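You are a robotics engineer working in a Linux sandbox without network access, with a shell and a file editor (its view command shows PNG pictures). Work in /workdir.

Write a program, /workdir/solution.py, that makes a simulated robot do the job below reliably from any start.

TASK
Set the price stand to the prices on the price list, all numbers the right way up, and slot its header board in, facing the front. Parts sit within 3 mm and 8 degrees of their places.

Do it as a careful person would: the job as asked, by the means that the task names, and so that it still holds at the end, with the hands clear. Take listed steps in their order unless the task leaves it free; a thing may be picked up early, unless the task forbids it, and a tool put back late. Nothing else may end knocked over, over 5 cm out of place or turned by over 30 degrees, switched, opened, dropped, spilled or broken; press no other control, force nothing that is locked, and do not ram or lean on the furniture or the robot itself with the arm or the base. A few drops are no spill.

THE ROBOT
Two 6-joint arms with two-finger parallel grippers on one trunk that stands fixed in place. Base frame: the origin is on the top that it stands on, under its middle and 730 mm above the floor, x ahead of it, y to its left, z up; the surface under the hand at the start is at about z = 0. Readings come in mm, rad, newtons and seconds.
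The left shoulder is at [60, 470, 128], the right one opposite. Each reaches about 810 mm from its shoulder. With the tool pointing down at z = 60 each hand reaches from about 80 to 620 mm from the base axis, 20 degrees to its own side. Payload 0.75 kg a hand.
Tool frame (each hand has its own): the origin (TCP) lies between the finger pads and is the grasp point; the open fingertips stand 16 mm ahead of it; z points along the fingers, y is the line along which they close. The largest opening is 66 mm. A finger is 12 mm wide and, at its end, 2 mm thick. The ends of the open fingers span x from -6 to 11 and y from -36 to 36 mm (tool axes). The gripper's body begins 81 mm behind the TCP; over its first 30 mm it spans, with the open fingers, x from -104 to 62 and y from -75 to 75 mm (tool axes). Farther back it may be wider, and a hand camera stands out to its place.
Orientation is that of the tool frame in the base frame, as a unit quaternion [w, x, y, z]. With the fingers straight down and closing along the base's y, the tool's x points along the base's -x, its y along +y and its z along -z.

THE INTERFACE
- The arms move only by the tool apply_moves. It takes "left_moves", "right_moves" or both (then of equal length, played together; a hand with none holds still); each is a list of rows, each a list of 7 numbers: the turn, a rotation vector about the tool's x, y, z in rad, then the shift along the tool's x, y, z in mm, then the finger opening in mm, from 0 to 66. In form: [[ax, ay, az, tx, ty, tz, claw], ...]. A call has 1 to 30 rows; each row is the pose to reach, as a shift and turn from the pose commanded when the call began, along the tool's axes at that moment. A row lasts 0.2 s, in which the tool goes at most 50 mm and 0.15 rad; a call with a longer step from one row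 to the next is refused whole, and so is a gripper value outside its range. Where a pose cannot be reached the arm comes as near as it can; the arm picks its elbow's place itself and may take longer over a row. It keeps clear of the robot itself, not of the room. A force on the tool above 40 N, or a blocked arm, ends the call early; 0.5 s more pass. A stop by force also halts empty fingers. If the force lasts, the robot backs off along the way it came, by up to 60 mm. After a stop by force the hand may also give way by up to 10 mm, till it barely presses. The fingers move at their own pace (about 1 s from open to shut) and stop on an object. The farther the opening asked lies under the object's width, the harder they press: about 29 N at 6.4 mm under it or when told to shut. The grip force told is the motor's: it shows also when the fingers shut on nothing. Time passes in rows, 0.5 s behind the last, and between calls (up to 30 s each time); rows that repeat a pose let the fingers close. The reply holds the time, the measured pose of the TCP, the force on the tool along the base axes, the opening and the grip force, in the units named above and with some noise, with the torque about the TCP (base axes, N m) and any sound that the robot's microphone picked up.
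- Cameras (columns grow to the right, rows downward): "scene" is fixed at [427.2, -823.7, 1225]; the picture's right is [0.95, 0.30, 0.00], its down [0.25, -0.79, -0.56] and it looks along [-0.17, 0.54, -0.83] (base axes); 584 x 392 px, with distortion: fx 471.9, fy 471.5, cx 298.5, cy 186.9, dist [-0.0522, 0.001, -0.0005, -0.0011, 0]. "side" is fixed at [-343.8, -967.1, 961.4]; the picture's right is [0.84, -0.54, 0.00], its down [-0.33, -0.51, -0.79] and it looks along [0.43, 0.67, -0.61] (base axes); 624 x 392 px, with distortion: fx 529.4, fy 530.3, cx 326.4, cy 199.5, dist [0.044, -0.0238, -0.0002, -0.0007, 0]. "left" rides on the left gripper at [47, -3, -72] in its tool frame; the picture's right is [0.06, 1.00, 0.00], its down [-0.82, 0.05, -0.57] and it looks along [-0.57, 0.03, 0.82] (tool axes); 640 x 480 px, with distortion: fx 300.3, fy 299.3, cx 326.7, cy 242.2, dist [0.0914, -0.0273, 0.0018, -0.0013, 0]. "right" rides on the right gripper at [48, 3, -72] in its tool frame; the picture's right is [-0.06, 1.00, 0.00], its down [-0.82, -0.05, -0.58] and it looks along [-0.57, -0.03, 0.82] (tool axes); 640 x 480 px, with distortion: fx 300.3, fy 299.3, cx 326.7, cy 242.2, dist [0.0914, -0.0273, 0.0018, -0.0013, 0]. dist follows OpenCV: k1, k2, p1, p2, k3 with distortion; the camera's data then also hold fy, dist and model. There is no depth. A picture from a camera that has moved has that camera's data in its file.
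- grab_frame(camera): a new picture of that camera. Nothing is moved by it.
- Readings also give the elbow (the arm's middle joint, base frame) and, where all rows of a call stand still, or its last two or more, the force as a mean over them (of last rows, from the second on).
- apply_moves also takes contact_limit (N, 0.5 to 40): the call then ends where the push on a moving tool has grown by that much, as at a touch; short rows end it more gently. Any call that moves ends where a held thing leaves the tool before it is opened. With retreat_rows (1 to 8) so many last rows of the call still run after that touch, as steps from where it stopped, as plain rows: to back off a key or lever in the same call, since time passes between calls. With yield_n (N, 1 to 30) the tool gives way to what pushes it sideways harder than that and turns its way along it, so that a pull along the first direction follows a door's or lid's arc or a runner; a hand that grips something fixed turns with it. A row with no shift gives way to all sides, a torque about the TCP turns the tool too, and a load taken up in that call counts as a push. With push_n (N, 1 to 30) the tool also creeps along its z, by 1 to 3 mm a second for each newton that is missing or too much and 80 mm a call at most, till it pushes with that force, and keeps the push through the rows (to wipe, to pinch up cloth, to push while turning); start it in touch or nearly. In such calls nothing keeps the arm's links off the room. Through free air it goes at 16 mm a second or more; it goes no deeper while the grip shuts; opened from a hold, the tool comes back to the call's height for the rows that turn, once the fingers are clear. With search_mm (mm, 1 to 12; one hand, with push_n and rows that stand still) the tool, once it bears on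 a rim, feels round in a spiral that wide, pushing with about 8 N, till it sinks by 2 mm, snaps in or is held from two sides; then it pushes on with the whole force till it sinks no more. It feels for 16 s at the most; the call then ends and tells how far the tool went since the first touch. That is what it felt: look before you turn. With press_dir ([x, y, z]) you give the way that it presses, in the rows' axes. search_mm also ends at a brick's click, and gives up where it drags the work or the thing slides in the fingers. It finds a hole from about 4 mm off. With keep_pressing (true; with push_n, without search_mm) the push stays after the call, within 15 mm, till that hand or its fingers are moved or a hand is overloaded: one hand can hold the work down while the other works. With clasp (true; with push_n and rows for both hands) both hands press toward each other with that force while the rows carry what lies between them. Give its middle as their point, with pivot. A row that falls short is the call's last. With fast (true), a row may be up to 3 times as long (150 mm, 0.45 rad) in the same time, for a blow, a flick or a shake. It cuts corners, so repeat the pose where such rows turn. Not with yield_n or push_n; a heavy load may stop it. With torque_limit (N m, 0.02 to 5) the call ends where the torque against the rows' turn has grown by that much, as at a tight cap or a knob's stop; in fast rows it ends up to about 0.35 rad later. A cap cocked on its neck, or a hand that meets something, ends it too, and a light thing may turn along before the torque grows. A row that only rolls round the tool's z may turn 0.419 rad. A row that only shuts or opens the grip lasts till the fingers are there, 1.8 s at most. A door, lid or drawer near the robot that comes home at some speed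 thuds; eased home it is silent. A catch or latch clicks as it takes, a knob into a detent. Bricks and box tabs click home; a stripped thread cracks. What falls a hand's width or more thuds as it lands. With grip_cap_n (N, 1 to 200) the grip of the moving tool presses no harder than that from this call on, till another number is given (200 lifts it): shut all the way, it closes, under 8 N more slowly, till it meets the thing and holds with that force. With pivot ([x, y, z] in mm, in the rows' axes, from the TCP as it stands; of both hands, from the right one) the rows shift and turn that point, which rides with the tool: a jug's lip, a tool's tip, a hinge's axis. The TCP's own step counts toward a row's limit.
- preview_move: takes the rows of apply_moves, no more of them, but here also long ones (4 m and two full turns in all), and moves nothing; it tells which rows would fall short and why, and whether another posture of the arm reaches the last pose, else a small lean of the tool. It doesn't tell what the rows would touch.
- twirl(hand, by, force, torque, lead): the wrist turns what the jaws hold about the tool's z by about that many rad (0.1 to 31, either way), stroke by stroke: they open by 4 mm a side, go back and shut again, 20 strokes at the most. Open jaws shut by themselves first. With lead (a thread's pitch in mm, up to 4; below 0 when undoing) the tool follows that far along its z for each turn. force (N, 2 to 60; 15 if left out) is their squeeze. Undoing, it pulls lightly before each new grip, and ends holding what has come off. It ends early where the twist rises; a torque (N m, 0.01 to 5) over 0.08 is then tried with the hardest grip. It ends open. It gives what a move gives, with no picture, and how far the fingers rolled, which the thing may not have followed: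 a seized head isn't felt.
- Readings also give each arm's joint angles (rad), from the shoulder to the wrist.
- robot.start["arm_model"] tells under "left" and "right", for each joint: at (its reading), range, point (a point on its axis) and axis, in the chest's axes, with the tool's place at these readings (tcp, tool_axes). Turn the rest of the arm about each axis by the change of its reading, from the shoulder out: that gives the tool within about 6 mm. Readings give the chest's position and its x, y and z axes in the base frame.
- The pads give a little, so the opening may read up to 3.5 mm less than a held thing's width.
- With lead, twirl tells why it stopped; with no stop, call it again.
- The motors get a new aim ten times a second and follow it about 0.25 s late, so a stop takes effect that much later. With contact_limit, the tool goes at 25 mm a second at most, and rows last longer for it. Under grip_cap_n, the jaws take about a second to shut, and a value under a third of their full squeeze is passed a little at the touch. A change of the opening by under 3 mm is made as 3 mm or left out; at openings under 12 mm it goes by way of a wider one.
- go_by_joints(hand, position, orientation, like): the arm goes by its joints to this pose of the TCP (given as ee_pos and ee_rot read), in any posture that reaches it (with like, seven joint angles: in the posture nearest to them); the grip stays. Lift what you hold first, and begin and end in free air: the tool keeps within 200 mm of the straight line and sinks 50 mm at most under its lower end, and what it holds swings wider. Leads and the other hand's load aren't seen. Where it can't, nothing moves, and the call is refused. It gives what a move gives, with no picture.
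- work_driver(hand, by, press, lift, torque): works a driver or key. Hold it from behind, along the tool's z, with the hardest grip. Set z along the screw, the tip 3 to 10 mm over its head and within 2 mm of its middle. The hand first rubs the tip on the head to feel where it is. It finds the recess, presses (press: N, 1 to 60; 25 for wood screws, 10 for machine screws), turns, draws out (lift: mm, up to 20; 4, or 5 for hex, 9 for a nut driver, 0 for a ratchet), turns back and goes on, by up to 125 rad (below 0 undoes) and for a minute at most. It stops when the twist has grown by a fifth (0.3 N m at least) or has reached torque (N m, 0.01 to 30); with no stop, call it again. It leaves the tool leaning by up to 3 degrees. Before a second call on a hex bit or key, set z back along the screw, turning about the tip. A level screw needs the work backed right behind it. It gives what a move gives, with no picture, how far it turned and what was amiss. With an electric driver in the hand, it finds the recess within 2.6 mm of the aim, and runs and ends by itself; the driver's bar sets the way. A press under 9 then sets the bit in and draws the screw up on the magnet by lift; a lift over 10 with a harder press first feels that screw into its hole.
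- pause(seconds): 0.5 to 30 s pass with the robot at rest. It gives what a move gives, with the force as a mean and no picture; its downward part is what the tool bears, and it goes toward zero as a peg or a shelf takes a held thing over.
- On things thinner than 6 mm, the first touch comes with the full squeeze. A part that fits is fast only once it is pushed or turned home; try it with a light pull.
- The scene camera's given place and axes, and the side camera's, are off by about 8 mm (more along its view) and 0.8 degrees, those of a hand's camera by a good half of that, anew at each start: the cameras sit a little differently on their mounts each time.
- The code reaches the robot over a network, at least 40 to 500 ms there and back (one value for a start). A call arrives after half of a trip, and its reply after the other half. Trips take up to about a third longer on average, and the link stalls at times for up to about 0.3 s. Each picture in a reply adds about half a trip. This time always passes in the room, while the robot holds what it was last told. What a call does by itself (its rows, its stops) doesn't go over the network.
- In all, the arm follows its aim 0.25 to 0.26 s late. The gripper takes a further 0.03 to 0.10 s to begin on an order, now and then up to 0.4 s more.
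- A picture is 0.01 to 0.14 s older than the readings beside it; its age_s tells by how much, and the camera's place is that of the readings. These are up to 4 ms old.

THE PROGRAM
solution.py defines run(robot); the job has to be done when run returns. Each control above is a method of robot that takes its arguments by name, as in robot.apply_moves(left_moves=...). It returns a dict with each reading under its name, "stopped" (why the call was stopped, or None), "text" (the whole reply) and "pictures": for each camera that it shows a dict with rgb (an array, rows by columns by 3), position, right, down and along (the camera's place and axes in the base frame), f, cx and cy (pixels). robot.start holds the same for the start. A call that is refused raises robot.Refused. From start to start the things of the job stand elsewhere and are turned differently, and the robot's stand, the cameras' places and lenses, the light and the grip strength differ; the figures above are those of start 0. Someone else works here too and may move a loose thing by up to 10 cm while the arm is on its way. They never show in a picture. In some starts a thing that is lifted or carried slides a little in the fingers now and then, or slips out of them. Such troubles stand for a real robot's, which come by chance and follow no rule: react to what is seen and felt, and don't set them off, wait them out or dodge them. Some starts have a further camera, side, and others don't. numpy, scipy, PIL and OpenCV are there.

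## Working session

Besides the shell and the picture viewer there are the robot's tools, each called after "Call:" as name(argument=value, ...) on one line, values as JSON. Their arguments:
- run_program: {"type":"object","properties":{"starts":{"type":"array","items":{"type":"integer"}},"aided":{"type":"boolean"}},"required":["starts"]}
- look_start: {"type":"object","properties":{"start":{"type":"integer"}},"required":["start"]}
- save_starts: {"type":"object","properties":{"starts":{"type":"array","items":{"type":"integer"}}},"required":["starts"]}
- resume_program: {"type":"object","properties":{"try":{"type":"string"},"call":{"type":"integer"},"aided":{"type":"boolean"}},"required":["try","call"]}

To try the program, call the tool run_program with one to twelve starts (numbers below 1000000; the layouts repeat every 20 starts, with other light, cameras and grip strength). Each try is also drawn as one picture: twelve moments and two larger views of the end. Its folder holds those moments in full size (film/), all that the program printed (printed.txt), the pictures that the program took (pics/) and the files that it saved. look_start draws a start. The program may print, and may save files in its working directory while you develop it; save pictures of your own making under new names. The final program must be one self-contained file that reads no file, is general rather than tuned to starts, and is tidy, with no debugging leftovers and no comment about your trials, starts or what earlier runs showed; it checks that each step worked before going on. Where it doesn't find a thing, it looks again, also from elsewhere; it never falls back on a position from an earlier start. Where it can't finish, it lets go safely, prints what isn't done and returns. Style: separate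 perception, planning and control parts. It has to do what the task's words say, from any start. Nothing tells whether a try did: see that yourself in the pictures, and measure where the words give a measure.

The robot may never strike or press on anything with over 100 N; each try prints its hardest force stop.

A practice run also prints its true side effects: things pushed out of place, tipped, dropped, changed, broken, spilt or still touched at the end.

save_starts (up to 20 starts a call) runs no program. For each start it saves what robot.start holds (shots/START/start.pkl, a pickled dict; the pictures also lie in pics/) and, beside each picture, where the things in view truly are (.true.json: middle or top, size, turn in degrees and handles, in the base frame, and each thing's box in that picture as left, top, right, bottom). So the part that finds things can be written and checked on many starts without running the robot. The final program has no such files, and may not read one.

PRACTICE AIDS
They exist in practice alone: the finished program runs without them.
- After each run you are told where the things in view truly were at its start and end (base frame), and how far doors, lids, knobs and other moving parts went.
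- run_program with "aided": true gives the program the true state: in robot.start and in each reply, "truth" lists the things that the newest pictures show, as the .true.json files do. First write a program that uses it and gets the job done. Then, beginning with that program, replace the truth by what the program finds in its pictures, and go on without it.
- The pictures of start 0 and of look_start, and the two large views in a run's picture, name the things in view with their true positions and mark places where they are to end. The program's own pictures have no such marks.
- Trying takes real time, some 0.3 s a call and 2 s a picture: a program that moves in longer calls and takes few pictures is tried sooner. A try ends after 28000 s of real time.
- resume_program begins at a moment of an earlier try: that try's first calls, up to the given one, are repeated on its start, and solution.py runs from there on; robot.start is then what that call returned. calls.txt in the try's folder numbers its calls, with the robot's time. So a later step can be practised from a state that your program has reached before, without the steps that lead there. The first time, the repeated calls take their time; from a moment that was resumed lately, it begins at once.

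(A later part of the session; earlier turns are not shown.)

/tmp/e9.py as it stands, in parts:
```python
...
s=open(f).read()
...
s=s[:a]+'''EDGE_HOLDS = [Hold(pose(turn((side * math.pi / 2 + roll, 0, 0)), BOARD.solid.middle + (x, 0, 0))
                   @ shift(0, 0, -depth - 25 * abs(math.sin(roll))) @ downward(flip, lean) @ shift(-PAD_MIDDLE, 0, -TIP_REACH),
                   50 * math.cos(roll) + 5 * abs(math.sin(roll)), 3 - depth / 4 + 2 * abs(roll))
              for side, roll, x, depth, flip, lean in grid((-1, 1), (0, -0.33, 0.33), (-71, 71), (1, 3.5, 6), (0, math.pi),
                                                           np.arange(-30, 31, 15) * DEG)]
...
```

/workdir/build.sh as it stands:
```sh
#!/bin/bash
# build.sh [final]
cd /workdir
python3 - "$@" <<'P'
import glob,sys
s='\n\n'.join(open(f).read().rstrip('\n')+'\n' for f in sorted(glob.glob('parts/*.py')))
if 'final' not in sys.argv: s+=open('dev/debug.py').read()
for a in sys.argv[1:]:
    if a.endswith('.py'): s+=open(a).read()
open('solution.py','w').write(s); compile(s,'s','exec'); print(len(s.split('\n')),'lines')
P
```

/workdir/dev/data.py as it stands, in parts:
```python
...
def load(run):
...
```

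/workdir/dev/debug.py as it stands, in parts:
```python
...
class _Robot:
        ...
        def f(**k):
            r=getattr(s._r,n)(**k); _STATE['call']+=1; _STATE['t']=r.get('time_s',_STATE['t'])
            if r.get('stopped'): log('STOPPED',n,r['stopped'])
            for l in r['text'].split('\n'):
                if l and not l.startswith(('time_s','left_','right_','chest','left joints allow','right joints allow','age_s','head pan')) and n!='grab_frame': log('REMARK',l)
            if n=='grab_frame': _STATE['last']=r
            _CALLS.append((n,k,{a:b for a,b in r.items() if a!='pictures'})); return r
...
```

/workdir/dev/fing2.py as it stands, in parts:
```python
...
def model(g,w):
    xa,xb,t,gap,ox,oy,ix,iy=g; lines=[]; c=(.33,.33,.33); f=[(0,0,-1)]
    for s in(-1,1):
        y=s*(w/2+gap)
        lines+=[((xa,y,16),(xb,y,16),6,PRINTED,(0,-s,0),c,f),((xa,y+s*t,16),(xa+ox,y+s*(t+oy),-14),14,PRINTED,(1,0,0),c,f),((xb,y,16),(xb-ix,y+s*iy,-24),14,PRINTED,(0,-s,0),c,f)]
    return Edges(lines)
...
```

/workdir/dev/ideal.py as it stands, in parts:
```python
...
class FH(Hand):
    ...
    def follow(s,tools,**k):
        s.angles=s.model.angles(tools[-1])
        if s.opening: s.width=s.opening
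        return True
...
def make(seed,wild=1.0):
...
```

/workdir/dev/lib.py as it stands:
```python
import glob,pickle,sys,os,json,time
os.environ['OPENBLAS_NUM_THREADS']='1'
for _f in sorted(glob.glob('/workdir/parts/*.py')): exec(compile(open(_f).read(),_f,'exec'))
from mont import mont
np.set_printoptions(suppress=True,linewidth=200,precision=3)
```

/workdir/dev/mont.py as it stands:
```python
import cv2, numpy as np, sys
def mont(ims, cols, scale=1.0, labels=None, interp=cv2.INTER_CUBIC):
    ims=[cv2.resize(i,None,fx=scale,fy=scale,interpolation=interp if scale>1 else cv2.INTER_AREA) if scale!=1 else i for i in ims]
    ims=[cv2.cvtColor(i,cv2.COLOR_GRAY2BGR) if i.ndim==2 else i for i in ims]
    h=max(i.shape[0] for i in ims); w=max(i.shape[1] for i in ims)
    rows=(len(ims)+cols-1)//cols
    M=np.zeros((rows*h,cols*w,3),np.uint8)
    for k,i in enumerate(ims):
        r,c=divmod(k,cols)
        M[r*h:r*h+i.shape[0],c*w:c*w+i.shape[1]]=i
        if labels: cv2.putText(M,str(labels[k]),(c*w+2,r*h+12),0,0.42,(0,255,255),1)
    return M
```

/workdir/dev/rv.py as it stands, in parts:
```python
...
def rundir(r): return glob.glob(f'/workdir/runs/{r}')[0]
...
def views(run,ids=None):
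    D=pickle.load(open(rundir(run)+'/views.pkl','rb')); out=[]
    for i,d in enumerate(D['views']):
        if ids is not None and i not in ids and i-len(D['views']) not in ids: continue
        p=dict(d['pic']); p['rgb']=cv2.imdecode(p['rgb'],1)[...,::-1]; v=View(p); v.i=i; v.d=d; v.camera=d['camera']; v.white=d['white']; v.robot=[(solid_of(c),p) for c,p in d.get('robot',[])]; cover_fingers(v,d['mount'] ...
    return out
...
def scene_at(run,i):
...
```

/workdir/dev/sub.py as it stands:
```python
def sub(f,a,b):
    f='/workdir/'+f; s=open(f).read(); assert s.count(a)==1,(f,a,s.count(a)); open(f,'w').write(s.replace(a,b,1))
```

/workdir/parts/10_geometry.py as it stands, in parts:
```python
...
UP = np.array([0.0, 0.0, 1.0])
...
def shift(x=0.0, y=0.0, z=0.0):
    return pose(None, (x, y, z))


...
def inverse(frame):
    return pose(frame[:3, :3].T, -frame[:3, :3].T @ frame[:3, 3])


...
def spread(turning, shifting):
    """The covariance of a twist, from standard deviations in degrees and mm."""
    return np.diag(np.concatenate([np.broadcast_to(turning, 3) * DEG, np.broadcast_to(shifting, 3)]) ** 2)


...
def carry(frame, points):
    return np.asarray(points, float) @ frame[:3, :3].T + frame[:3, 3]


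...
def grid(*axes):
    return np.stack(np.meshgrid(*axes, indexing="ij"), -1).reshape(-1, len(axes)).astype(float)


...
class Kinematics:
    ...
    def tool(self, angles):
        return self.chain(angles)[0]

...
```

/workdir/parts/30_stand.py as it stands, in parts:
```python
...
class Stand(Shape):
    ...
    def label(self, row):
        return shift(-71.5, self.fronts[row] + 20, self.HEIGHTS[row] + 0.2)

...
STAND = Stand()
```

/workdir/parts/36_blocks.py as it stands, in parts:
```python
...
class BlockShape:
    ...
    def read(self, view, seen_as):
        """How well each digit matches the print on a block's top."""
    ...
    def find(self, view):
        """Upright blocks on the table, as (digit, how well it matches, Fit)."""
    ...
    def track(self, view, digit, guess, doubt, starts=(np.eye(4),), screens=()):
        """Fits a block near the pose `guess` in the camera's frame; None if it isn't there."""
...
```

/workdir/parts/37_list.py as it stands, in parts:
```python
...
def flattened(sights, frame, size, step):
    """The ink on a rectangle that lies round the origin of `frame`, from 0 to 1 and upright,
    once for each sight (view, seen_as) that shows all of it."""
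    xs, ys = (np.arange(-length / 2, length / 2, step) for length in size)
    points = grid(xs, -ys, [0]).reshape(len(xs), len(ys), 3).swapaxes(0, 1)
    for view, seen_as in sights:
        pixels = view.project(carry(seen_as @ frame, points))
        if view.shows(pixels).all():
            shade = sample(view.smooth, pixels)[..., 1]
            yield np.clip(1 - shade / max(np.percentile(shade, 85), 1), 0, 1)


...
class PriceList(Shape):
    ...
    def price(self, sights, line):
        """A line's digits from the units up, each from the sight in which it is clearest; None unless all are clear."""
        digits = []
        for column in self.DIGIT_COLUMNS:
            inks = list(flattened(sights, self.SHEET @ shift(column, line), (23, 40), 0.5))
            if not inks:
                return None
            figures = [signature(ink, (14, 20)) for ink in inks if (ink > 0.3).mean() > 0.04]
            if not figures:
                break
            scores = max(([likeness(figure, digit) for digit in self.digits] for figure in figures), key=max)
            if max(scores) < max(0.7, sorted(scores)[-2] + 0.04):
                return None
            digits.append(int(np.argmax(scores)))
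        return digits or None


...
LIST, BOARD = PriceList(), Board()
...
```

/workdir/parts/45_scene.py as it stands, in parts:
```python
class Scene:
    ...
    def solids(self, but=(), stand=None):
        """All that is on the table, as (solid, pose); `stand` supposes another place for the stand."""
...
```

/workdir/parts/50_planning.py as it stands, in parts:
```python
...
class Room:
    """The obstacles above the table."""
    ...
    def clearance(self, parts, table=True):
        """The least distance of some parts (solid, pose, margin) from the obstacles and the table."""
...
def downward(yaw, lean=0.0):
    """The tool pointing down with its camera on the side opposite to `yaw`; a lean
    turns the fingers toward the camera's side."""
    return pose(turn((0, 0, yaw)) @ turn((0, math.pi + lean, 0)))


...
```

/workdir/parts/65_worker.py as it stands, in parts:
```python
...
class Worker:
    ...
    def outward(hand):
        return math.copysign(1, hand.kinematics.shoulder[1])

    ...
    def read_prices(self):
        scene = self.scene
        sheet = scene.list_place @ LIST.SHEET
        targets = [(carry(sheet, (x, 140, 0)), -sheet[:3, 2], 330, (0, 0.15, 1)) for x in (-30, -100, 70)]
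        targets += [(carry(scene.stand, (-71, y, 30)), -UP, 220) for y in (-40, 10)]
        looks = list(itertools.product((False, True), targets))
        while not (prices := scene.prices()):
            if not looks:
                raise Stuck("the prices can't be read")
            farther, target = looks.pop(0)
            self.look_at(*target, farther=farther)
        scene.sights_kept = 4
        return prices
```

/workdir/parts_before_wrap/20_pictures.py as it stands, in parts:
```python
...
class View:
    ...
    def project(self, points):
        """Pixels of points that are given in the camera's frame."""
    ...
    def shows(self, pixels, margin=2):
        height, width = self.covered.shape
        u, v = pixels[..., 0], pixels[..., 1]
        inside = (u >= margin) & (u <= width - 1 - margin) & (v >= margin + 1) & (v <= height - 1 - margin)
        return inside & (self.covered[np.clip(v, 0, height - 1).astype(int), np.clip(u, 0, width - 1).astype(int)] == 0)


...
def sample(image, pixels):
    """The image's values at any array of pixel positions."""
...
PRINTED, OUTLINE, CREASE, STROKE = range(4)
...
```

```bash
cd /workdir/dev && sed -n 1,75p ../parts/20_pictures.py && cat ../parts/25_hand.py | sed -n 25,45p && python3 - <<'P'
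from sub import sub
sub('parts/37_list.py','''from 0 to 1 and upright,
    once for each sight (view, seen_as) that shows all of it."""
''','''from 0 to 1 and upright: once for
    each sight (view, seen_as) that shows all of it, or else pieced together from those that show parts."""
''')
sub('parts/37_list.py','''    for view, seen_as in sights:
        pixels = view.project(carry(seen_as @ frame, points))
        if view.shows(pixels).all():
            shade = sample(view.smooth, pixels)[..., 1]
            yield np.clip(1 - shade / max(np.percentile(shade, 85), 1), 0, 1)
''','''    pieces = []
    for view, seen_as in sights:
        pixels = view.project(carry(seen_as @ frame, points))
        shown = view.shows(pixels)
        if shown.mean() > 0.3:
            shade = np.where(shown, sample(view.smooth, pixels)[..., 1], np.nan)
            pieces.append(np.clip(1 - shade / max(np.nanpercentile(shade, 85), 1), 0, 1))
    if not np.isfinite(pieces).any(0).all():
        return []
    return [piece for piece in pieces if np.isfinite(piece).all()] or [np.nanmedian(pieces, 0)]
''')
sub('parts/37_list.py','inks = list(flattened(sights, self.SHEET @ shift(column, line), (23, 40), 0.5))','inks = flattened(sights, self.SHEET @ shift(column, line), (23, 40), 0.5)')
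P
python3 t_read.py 038_start919 11 | tail -5;  python3 t_read.py 038_start919 13 | tail -5; ls ../runs/*/views.pkl | wc -l
```

```text
# ======================================================================
# Perception: pictures, and fitting a model's edges to them
# ======================================================================

RED, GREEN, BLUE = np.eye(3)
WOOD_SHADE = np.array([1.2, 0.8, 0.0])
GLARE = 250


class View:
    """One picture and its lens; `robot` lists the loads and arm parts that may be in the way."""

    def __init__(self, picture):
        self.rgb = np.asarray(picture["rgb"], np.uint8)
        self.focal = np.array([picture["f"], picture.get("fy", picture["f"])])
        self.centre = np.array([picture["cx"], picture["cy"]])
        self.distortion = np.array(picture.get("dist", np.zeros(5)), float)
        axes = np.column_stack([picture["right"], picture["down"], picture["along"]])
        self.told = pose(nearest_rotation(axes), picture["position"])
        self.camera = self.told
        self.covered = np.zeros(self.rgb.shape[:2], np.uint8)
        self.white = np.ones(3, np.float32)
        self.robot = []

    @cached_property
    def smooth(self):
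        return cv2.GaussianBlur(self.rgb.astype(np.float32), (0, 0), 0.7)

    def _tint(self, one, other):
        balanced = cv2.GaussianBlur(self.rgb / self.white, (0, 0), 1.2)
        return (balanced[..., one] - balanced[..., other]) / (balanced[..., one] + balanced[..., other] + 8)

    @cached_property
    def redness(self):
        return self._tint(0, 1)

    @cached_property
    def woodness(self):
        """Per pixel, from 0 for grey, cream or black to 1 for brown."""
        return np.clip((self.redness - 0.04) / 0.06, 0, 1)

    @cached_property
    def creaminess(self):
        """Per pixel, from 0 for grey, brown, green or black to 1 for cream, in light or shade."""
        lit, yellowness = self.smooth[..., 1] > 0.1 * np.percentile(self.smooth[::4, ::4, 1], 85), self._tint(1, 2)
        glaring = self.smooth[..., :2].min(2) > GLARE
        return (np.clip((yellowness - 0.015) / 0.02, glaring, 1) * (lit & (self.redness > -0.02))
                * np.clip((0.06 + 0.3 * yellowness - self.redness) / 0.03, 0, 1))

    def project(self, points):
        """Pixels of points that are given in the camera's frame."""
        flat = np.clip(points[..., :2] / np.maximum(points[..., 2:], 1e-3), -50, 50)
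        x, y = flat[..., 0], flat[..., 1]
        k1, k2, p1, p2, _ = self.distortion
        square = np.minimum(x * x + y * y, 2.0)
        scale = 1 + k1 * square + k2 * square ** 2
        return np.stack([x * scale + 2 * p1 * x * y + p2 * (square + 2 * x * x),
                         y * scale + 2 * p2 * x * y + p1 * (square + 2 * y * y)], -1) * self.focal + self.centre

    def pixels(self, points):
        """Pixels of points that are given in the base frame."""
        return self.project(carry(inverse(self.camera), points))

    def rays(self, pixels):
        """Lines of sight in the camera's frame, scaled to depth 1."""
        matrix = np.array([[self.focal[0], 0, self.centre[0]], [0, self.focal[1], self.centre[1]], [0, 0, 1]])
        flat = cv2.undistortPoints(np.array(pixels, float).reshape(-1, 1, 2), matrix, self.distortion)[:, 0]
        return np.column_stack([flat, np.ones(len(flat))])

    def at_height(self, pixels, height):
        """Where lines of sight meet a level plane."""
        ways, eye = self.rays(pixels) @ self.camera[:3, :3].T, self.camera[:3, 3]
        return eye + ways * ((height - eye[2]) / np.minimum(ways[:, 2:], -1e-3))

    def silhouette(self, solids):


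def locate_fingers(views, told_mount, opening):
    """The camera's true pose in the tool frame, from what stays dark in all its pictures."""
    brightest = np.max([np.minimum(view.smooth.max(2), 110) for view in views], 0)
    still = copy.copy(views[0])
    still.smooth, still.covered = np.dstack([brightest] * 3), np.zeros_like(still.covered)
    lines = []
    for side in (-1, 1):
        root, heel, toe, rim, knee, _ = finger_outline(side, opening)
        lines += [(heel, toe, 8, PRINTED, (0, -side, 0), GREEN, [-UP]),
                  (rim, (rim + 2 * knee) / 3, 14, PRINTED, (1, 0, 0), GREEN, [-UP]),
                  (heel, (heel + 2 * root) / 3, 14, PRINTED, (0, -side, 0), GREEN, [-UP])]
    edges, guess = Edges(lines), inverse(told_mount)
    fit = max((fit_edges(still, edges, guess, spread(0.5, 6), (20, 12, 6, 3, 2), start=guess @ shift(*offset))
               for offset in grid((-6, 0, 6), (-6, 0, 6), (-4, 4))), key=lambda fit: len(fit.agreeing))
    return fit if fit.share > 0.75 else None
[3, 3, 1, 1] [6, 7, 10, 11]
[[-0.217  0.969 -0.1   -0.249]
 [ 0.93  -0.179 -0.359  0.131]
 [ 0.139 -0.244 -0.343  0.953]
 [-0.259 -0.151  0.986 -0.371]]
102Traceback (most recent call last):
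  File "/workdir/dev/t_read.py", line 4, in <module>
    print(S.list_place[:3,3],yaw_of(S.list_place)/DEG)
          ~~~~~~~~~~~~^^^^^^
TypeError: 'NoneType' object is not subscriptable
```

```bash
cd /workdir/dev && cat > t_readall.py <<'P'
from rv import *
import lib,collections
TRUE={(0,2):2,(0,1):7,(0,0):0,(1,2):3,(1,1):2,(1,0):0,(2,2):8,(2,1):6,(2,0):0,(3,3):1,(3,2):0,(3,1):8,(3,0):0}
lsa=lib.linear_sum_assignment; last=[]
def spy(m): r=lsa(m); s=-m; last[:]=[s[r].min(),np.sort(s,None)[-5]]; return r
lib.linear_sum_assignment=spy
runs={}
for d in sorted(glob.glob('/workdir/runs/*_start*/views.pkl')):
    r=d.split('/')[-2]
    if r.split('start')[1].isdigit() and int(r[:3])>=19 and 'survey' in open(d.replace('views.pkl','log.txt')).read(300): runs[r.split('start')[1]]=r
C=collections.Counter(); rng=np.random.default_rng(0); lo=1; hi=0
for r in list(runs.values())[int(sys.argv[1])::2]:
    try:
        D=pickle.load(open(rundir(r)+'/views.pkl','rb')); n=len(D['views'])
        S,M,d=scene_at(r,min(n-1,13)); V=views(r,range(12))
        if S.list_place is None or STAND not in S.fixtures:
            S.sights=[(v,type('S',(),dict(camera=v.camera,add=lambda *a:0))()) for v in V]; S.world.adjust=lambda *a:0
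            if not (S.find(STAND) and S.find(LIST)): C['nofind']+=1; continue
    except Exception as e: C['skip']+=1; continue
    LS=[(v,f.seen_as) for v in V if (f:=LIST.track(v,S.list_place,spread(1.5,6),(12,6,3,2))) and f.share>.75]
    SS=[(v,f.seen_as) for v in V if (f:=S.track(STAND,v,S.stand,spread(1,3),(12,8,4,2))) and f.share>.75]
    for k in range(6):
        a,b=(LS,SS) if not k else ([s for s in LS if rng.random()<.7],[s for s in SS if rng.random()<.5])
        last[:]=[]; p=read_prices(a,b); res='none' if p is None else 'ok' if p==TRUE else 'WRONG'; C[bool(k),res]+=1
        if last: lo=min(lo,last[0]); hi=max(hi,last[1])
        if res=='WRONG' or (last and last[0]<.7): print(r,k,res,last)
print(dict(C),lo,hi)
P
python3 t_readall.py 0 > /tmp/r0.txt 2>&1 & python3 t_readall.py 1 > /tmp/r1.txt 2>&1; wait; cat /tmp/r0.txt /tmp/r1.txt
```

```text
023_start502 1 ok [np.float32(0.5087382), np.float32(0.14068481)]
022_start506 1 ok [np.float32(0.45957443), np.float32(0.15696229)]
025_start601 2 none [np.float32(0.12997957), np.float32(0.12997957)]
025_start601 5 ok [np.float32(0.5778278), np.float32(0.16073047)]
025_start611 4 ok [np.float32(0.59593695), np.float32(0.11493519)]
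026_start612 4 ok [np.float32(0.5892707), np.float32(0.023768581)]
033_start615 1 ok [np.float32(0.5263073), np.float32(0.11908221)]
033_start615 2 ok [np.float32(0.6899187), np.float32(0.11908221)]
033_start615 3 ok [np.float32(0.5263073), np.float32(0.15892726)]
033_start615 4 ok [np.float32(0.6899187), np.float32(0.11908221)]
032_start738 2 ok [np.float32(0.68460137), np.float32(0.08639422)]
032_start738 4 ok [np.float32(0.6062506), np.float32(0.0023869276)]
{(False, 'ok'): 29, (True, 'ok'): 91, (True, 'none'): 54} 0.12997957 0.19426197
019_start401 0 ok [np.float32(0.6862009), np.float32(0.13971172)]
019_start401 1 ok [np.float32(0.6716208), np.float32(0.10664904)]
019_start401 2 none [np.float32(0.44653434), np.float32(0.13971172)]
019_start401 3 ok [np.float32(0.6716208), np.float32(0.10909867)]
019_start401 5 none [np.float32(0.37887305), np.float32(0.10909867)]
019_start408 4 ok [np.float32(0.6406117), np.float32(0.1459557)]
023_start501 1 ok [np.float32(0.6360327), np.float32(0.11456151)]
023_start503 5 ok [np.float32(0.621964), np.float32(0.07602027)]
024_start507 1 none [np.float32(0.023288306), np.float32(0.08788846)]
024_start511 5 ok [np.float32(0.6849476), np.float32(0.16147423)]
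024_start515 1 ok [np.float32(0.6237872), np.float32(0.0581121)]
024_start515 4 ok [np.float32(0.64594066), np.float32(0.09889985)]
025_start602 1 ok [np.float32(0.6132888), np.float32(0.13628739)]
026_start607 1 ok [np.float32(0.69606173), np.float32(0.11714412)]
026_start607 4 ok [np.float32(0.6903616), np.float32(0.1801478)]
026_start607 5 ok [np.float32(0.69606173), np.float32(0.13425761)]
026_start613 4 ok [np.float32(0.5758464), np.float32(0.09791583)]
032_start770 5 ok [np.float32(0.5304769), np.float32(0.13631994)]
033_start605 1 ok [np.float32(0.69265985), np.float32(0.12527737)]
033_start605 5 ok [np.float32(0.69265985), np.float32(0.13371415)]
033_start721 1 ok [np.float32(0.5928374), np.float32(0.12355616)]
033_start721 2 none [np.float32(0.2988587), np.float32(0.099550545)]
034_start801 1 ok [np.float32(0.5044572), np.float32(0.10419423)]
{(False, 'ok'): 28, (True, 'ok'): 91, (True, 'none'): 54, (False, 'none'): 1} 0.023288306 0.20395237
```

```bash
cd /workdir/dev && cat > t_cover.py <<'P'
from ideal import *
from rv import views
import collections
V={v.d['side']:v for v in views('038_start919',[0,6])}
def rect(frame,size): return carry(frame,grid(np.linspace(-size[0]/2,size[0]/2,25),np.linspace(-size[1]/2,size[1]/2,7),[0]))
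LR=[rect(LIST.SHEET@shift(LIST.NAME_MIDDLE,l),LIST.NAME_SIZE) for l in LIST.LINES]+[rect(LIST.SHEET@shift(c,l),(23,40)) for l in LIST.LINES for c in LIST.DIGIT_COLUMNS]
SR=[rect(STAND.label(r),np.subtract(STAND.LABEL,4)) for r in range(4)]
C=collections.Counter()
for seed in range(300):
    w=make(seed,1.6); S=w.scene; r=np.random.default_rng(seed)
    for _ in range(50):
        li=shift(r.uniform(-10,30),r.uniform(-90,90))@S.list_place
        if abs(li[1,3])<290 and Room(S.solids()[:-1]).clearance([(LIST.solid,li,0)],table=False)>5: S.list_place=li; break
    cov=np.zeros((24,175),bool); n=[0]
    def look(h):
        v=V[h.side]; cam=inverse(h.tool@h.model.mount); n[0]+=1
        def sh(p): q=carry(cam,p); return v.shows(v.project(q))&(q[:,2]>30)
        e=sh(carry(S.list_place,LIST.edges.points))
        if e.sum()>=56 and e[LIST.edges.kind==STROKE].sum()>=23:
            for k,p in enumerate(LR):
                s=sh(carry(S.list_place,p)); cov[k]|=s&(s.mean()>.3)
        for k,p in enumerate(SR):
            s=sh(carry(S.stand,p)); cov[20+k]|=s&(s.mean()>.3)
    w.look=look
    if seed%2:
      for h in w.hands:
        side=w.outward(h)
        for t in [shift(285,y*side,z)@downward(-side*math.pi/2) for y,z in((400,210),(290,210),(180,210),(80,230))]+[shift(270,y*side,240)@downward(-.15*side,-.2) for y in(60,270)]: h.follow([t]); look(h)
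        h.follow([shift(285,400*side,210)@downward(-side*math.pi/2)])
    n[0]=0; S.prices=lambda: cov.all()
    try: w.read_prices(); C[seed%2,n[0]]+=1
    except Stuck: C[seed%2,'fail']+=1; print(seed,S.list_place[:2,3].round(),np.flatnonzero(~cov.all(1)),n[0])
print(sorted(C.items(),key=str))
P
time python3 t_cover.py
```

```text
6 [527. -86.] [3] 10
8 [491. -73.] [3] 10
39 [ 478. -219.] [3] 10
136 [523. -48.] [3] 10
156 [523. -44.] [3] 10
168 [ 478. -250.] [3] 10
192 [518.  77.] [20] 10
199 [ 488. -212.] [3] 10
200 [525. -56.] [3] 10
258 [482.  46.] [20] 10
280 [550. -39.] [20] 10
284 [528.   7.] [20] 10
299 [ 484. -249.] [3] 10
[((0, 'fail'), 10), ((0, 10), 1), ((0, 4), 31), ((0, 5), 26), ((0, 6), 3), ((0, 7), 2), ((0, 8), 1), ((0, 9), 76), ((1, 'fail'), 3), ((1, 0), 131), ((1, 1), 1), ((1, 2), 13), ((1, 3), 1), ((1, 6), 1)]
real	0m47.532s
user	0m46.982s
sys	0m0.063s
```

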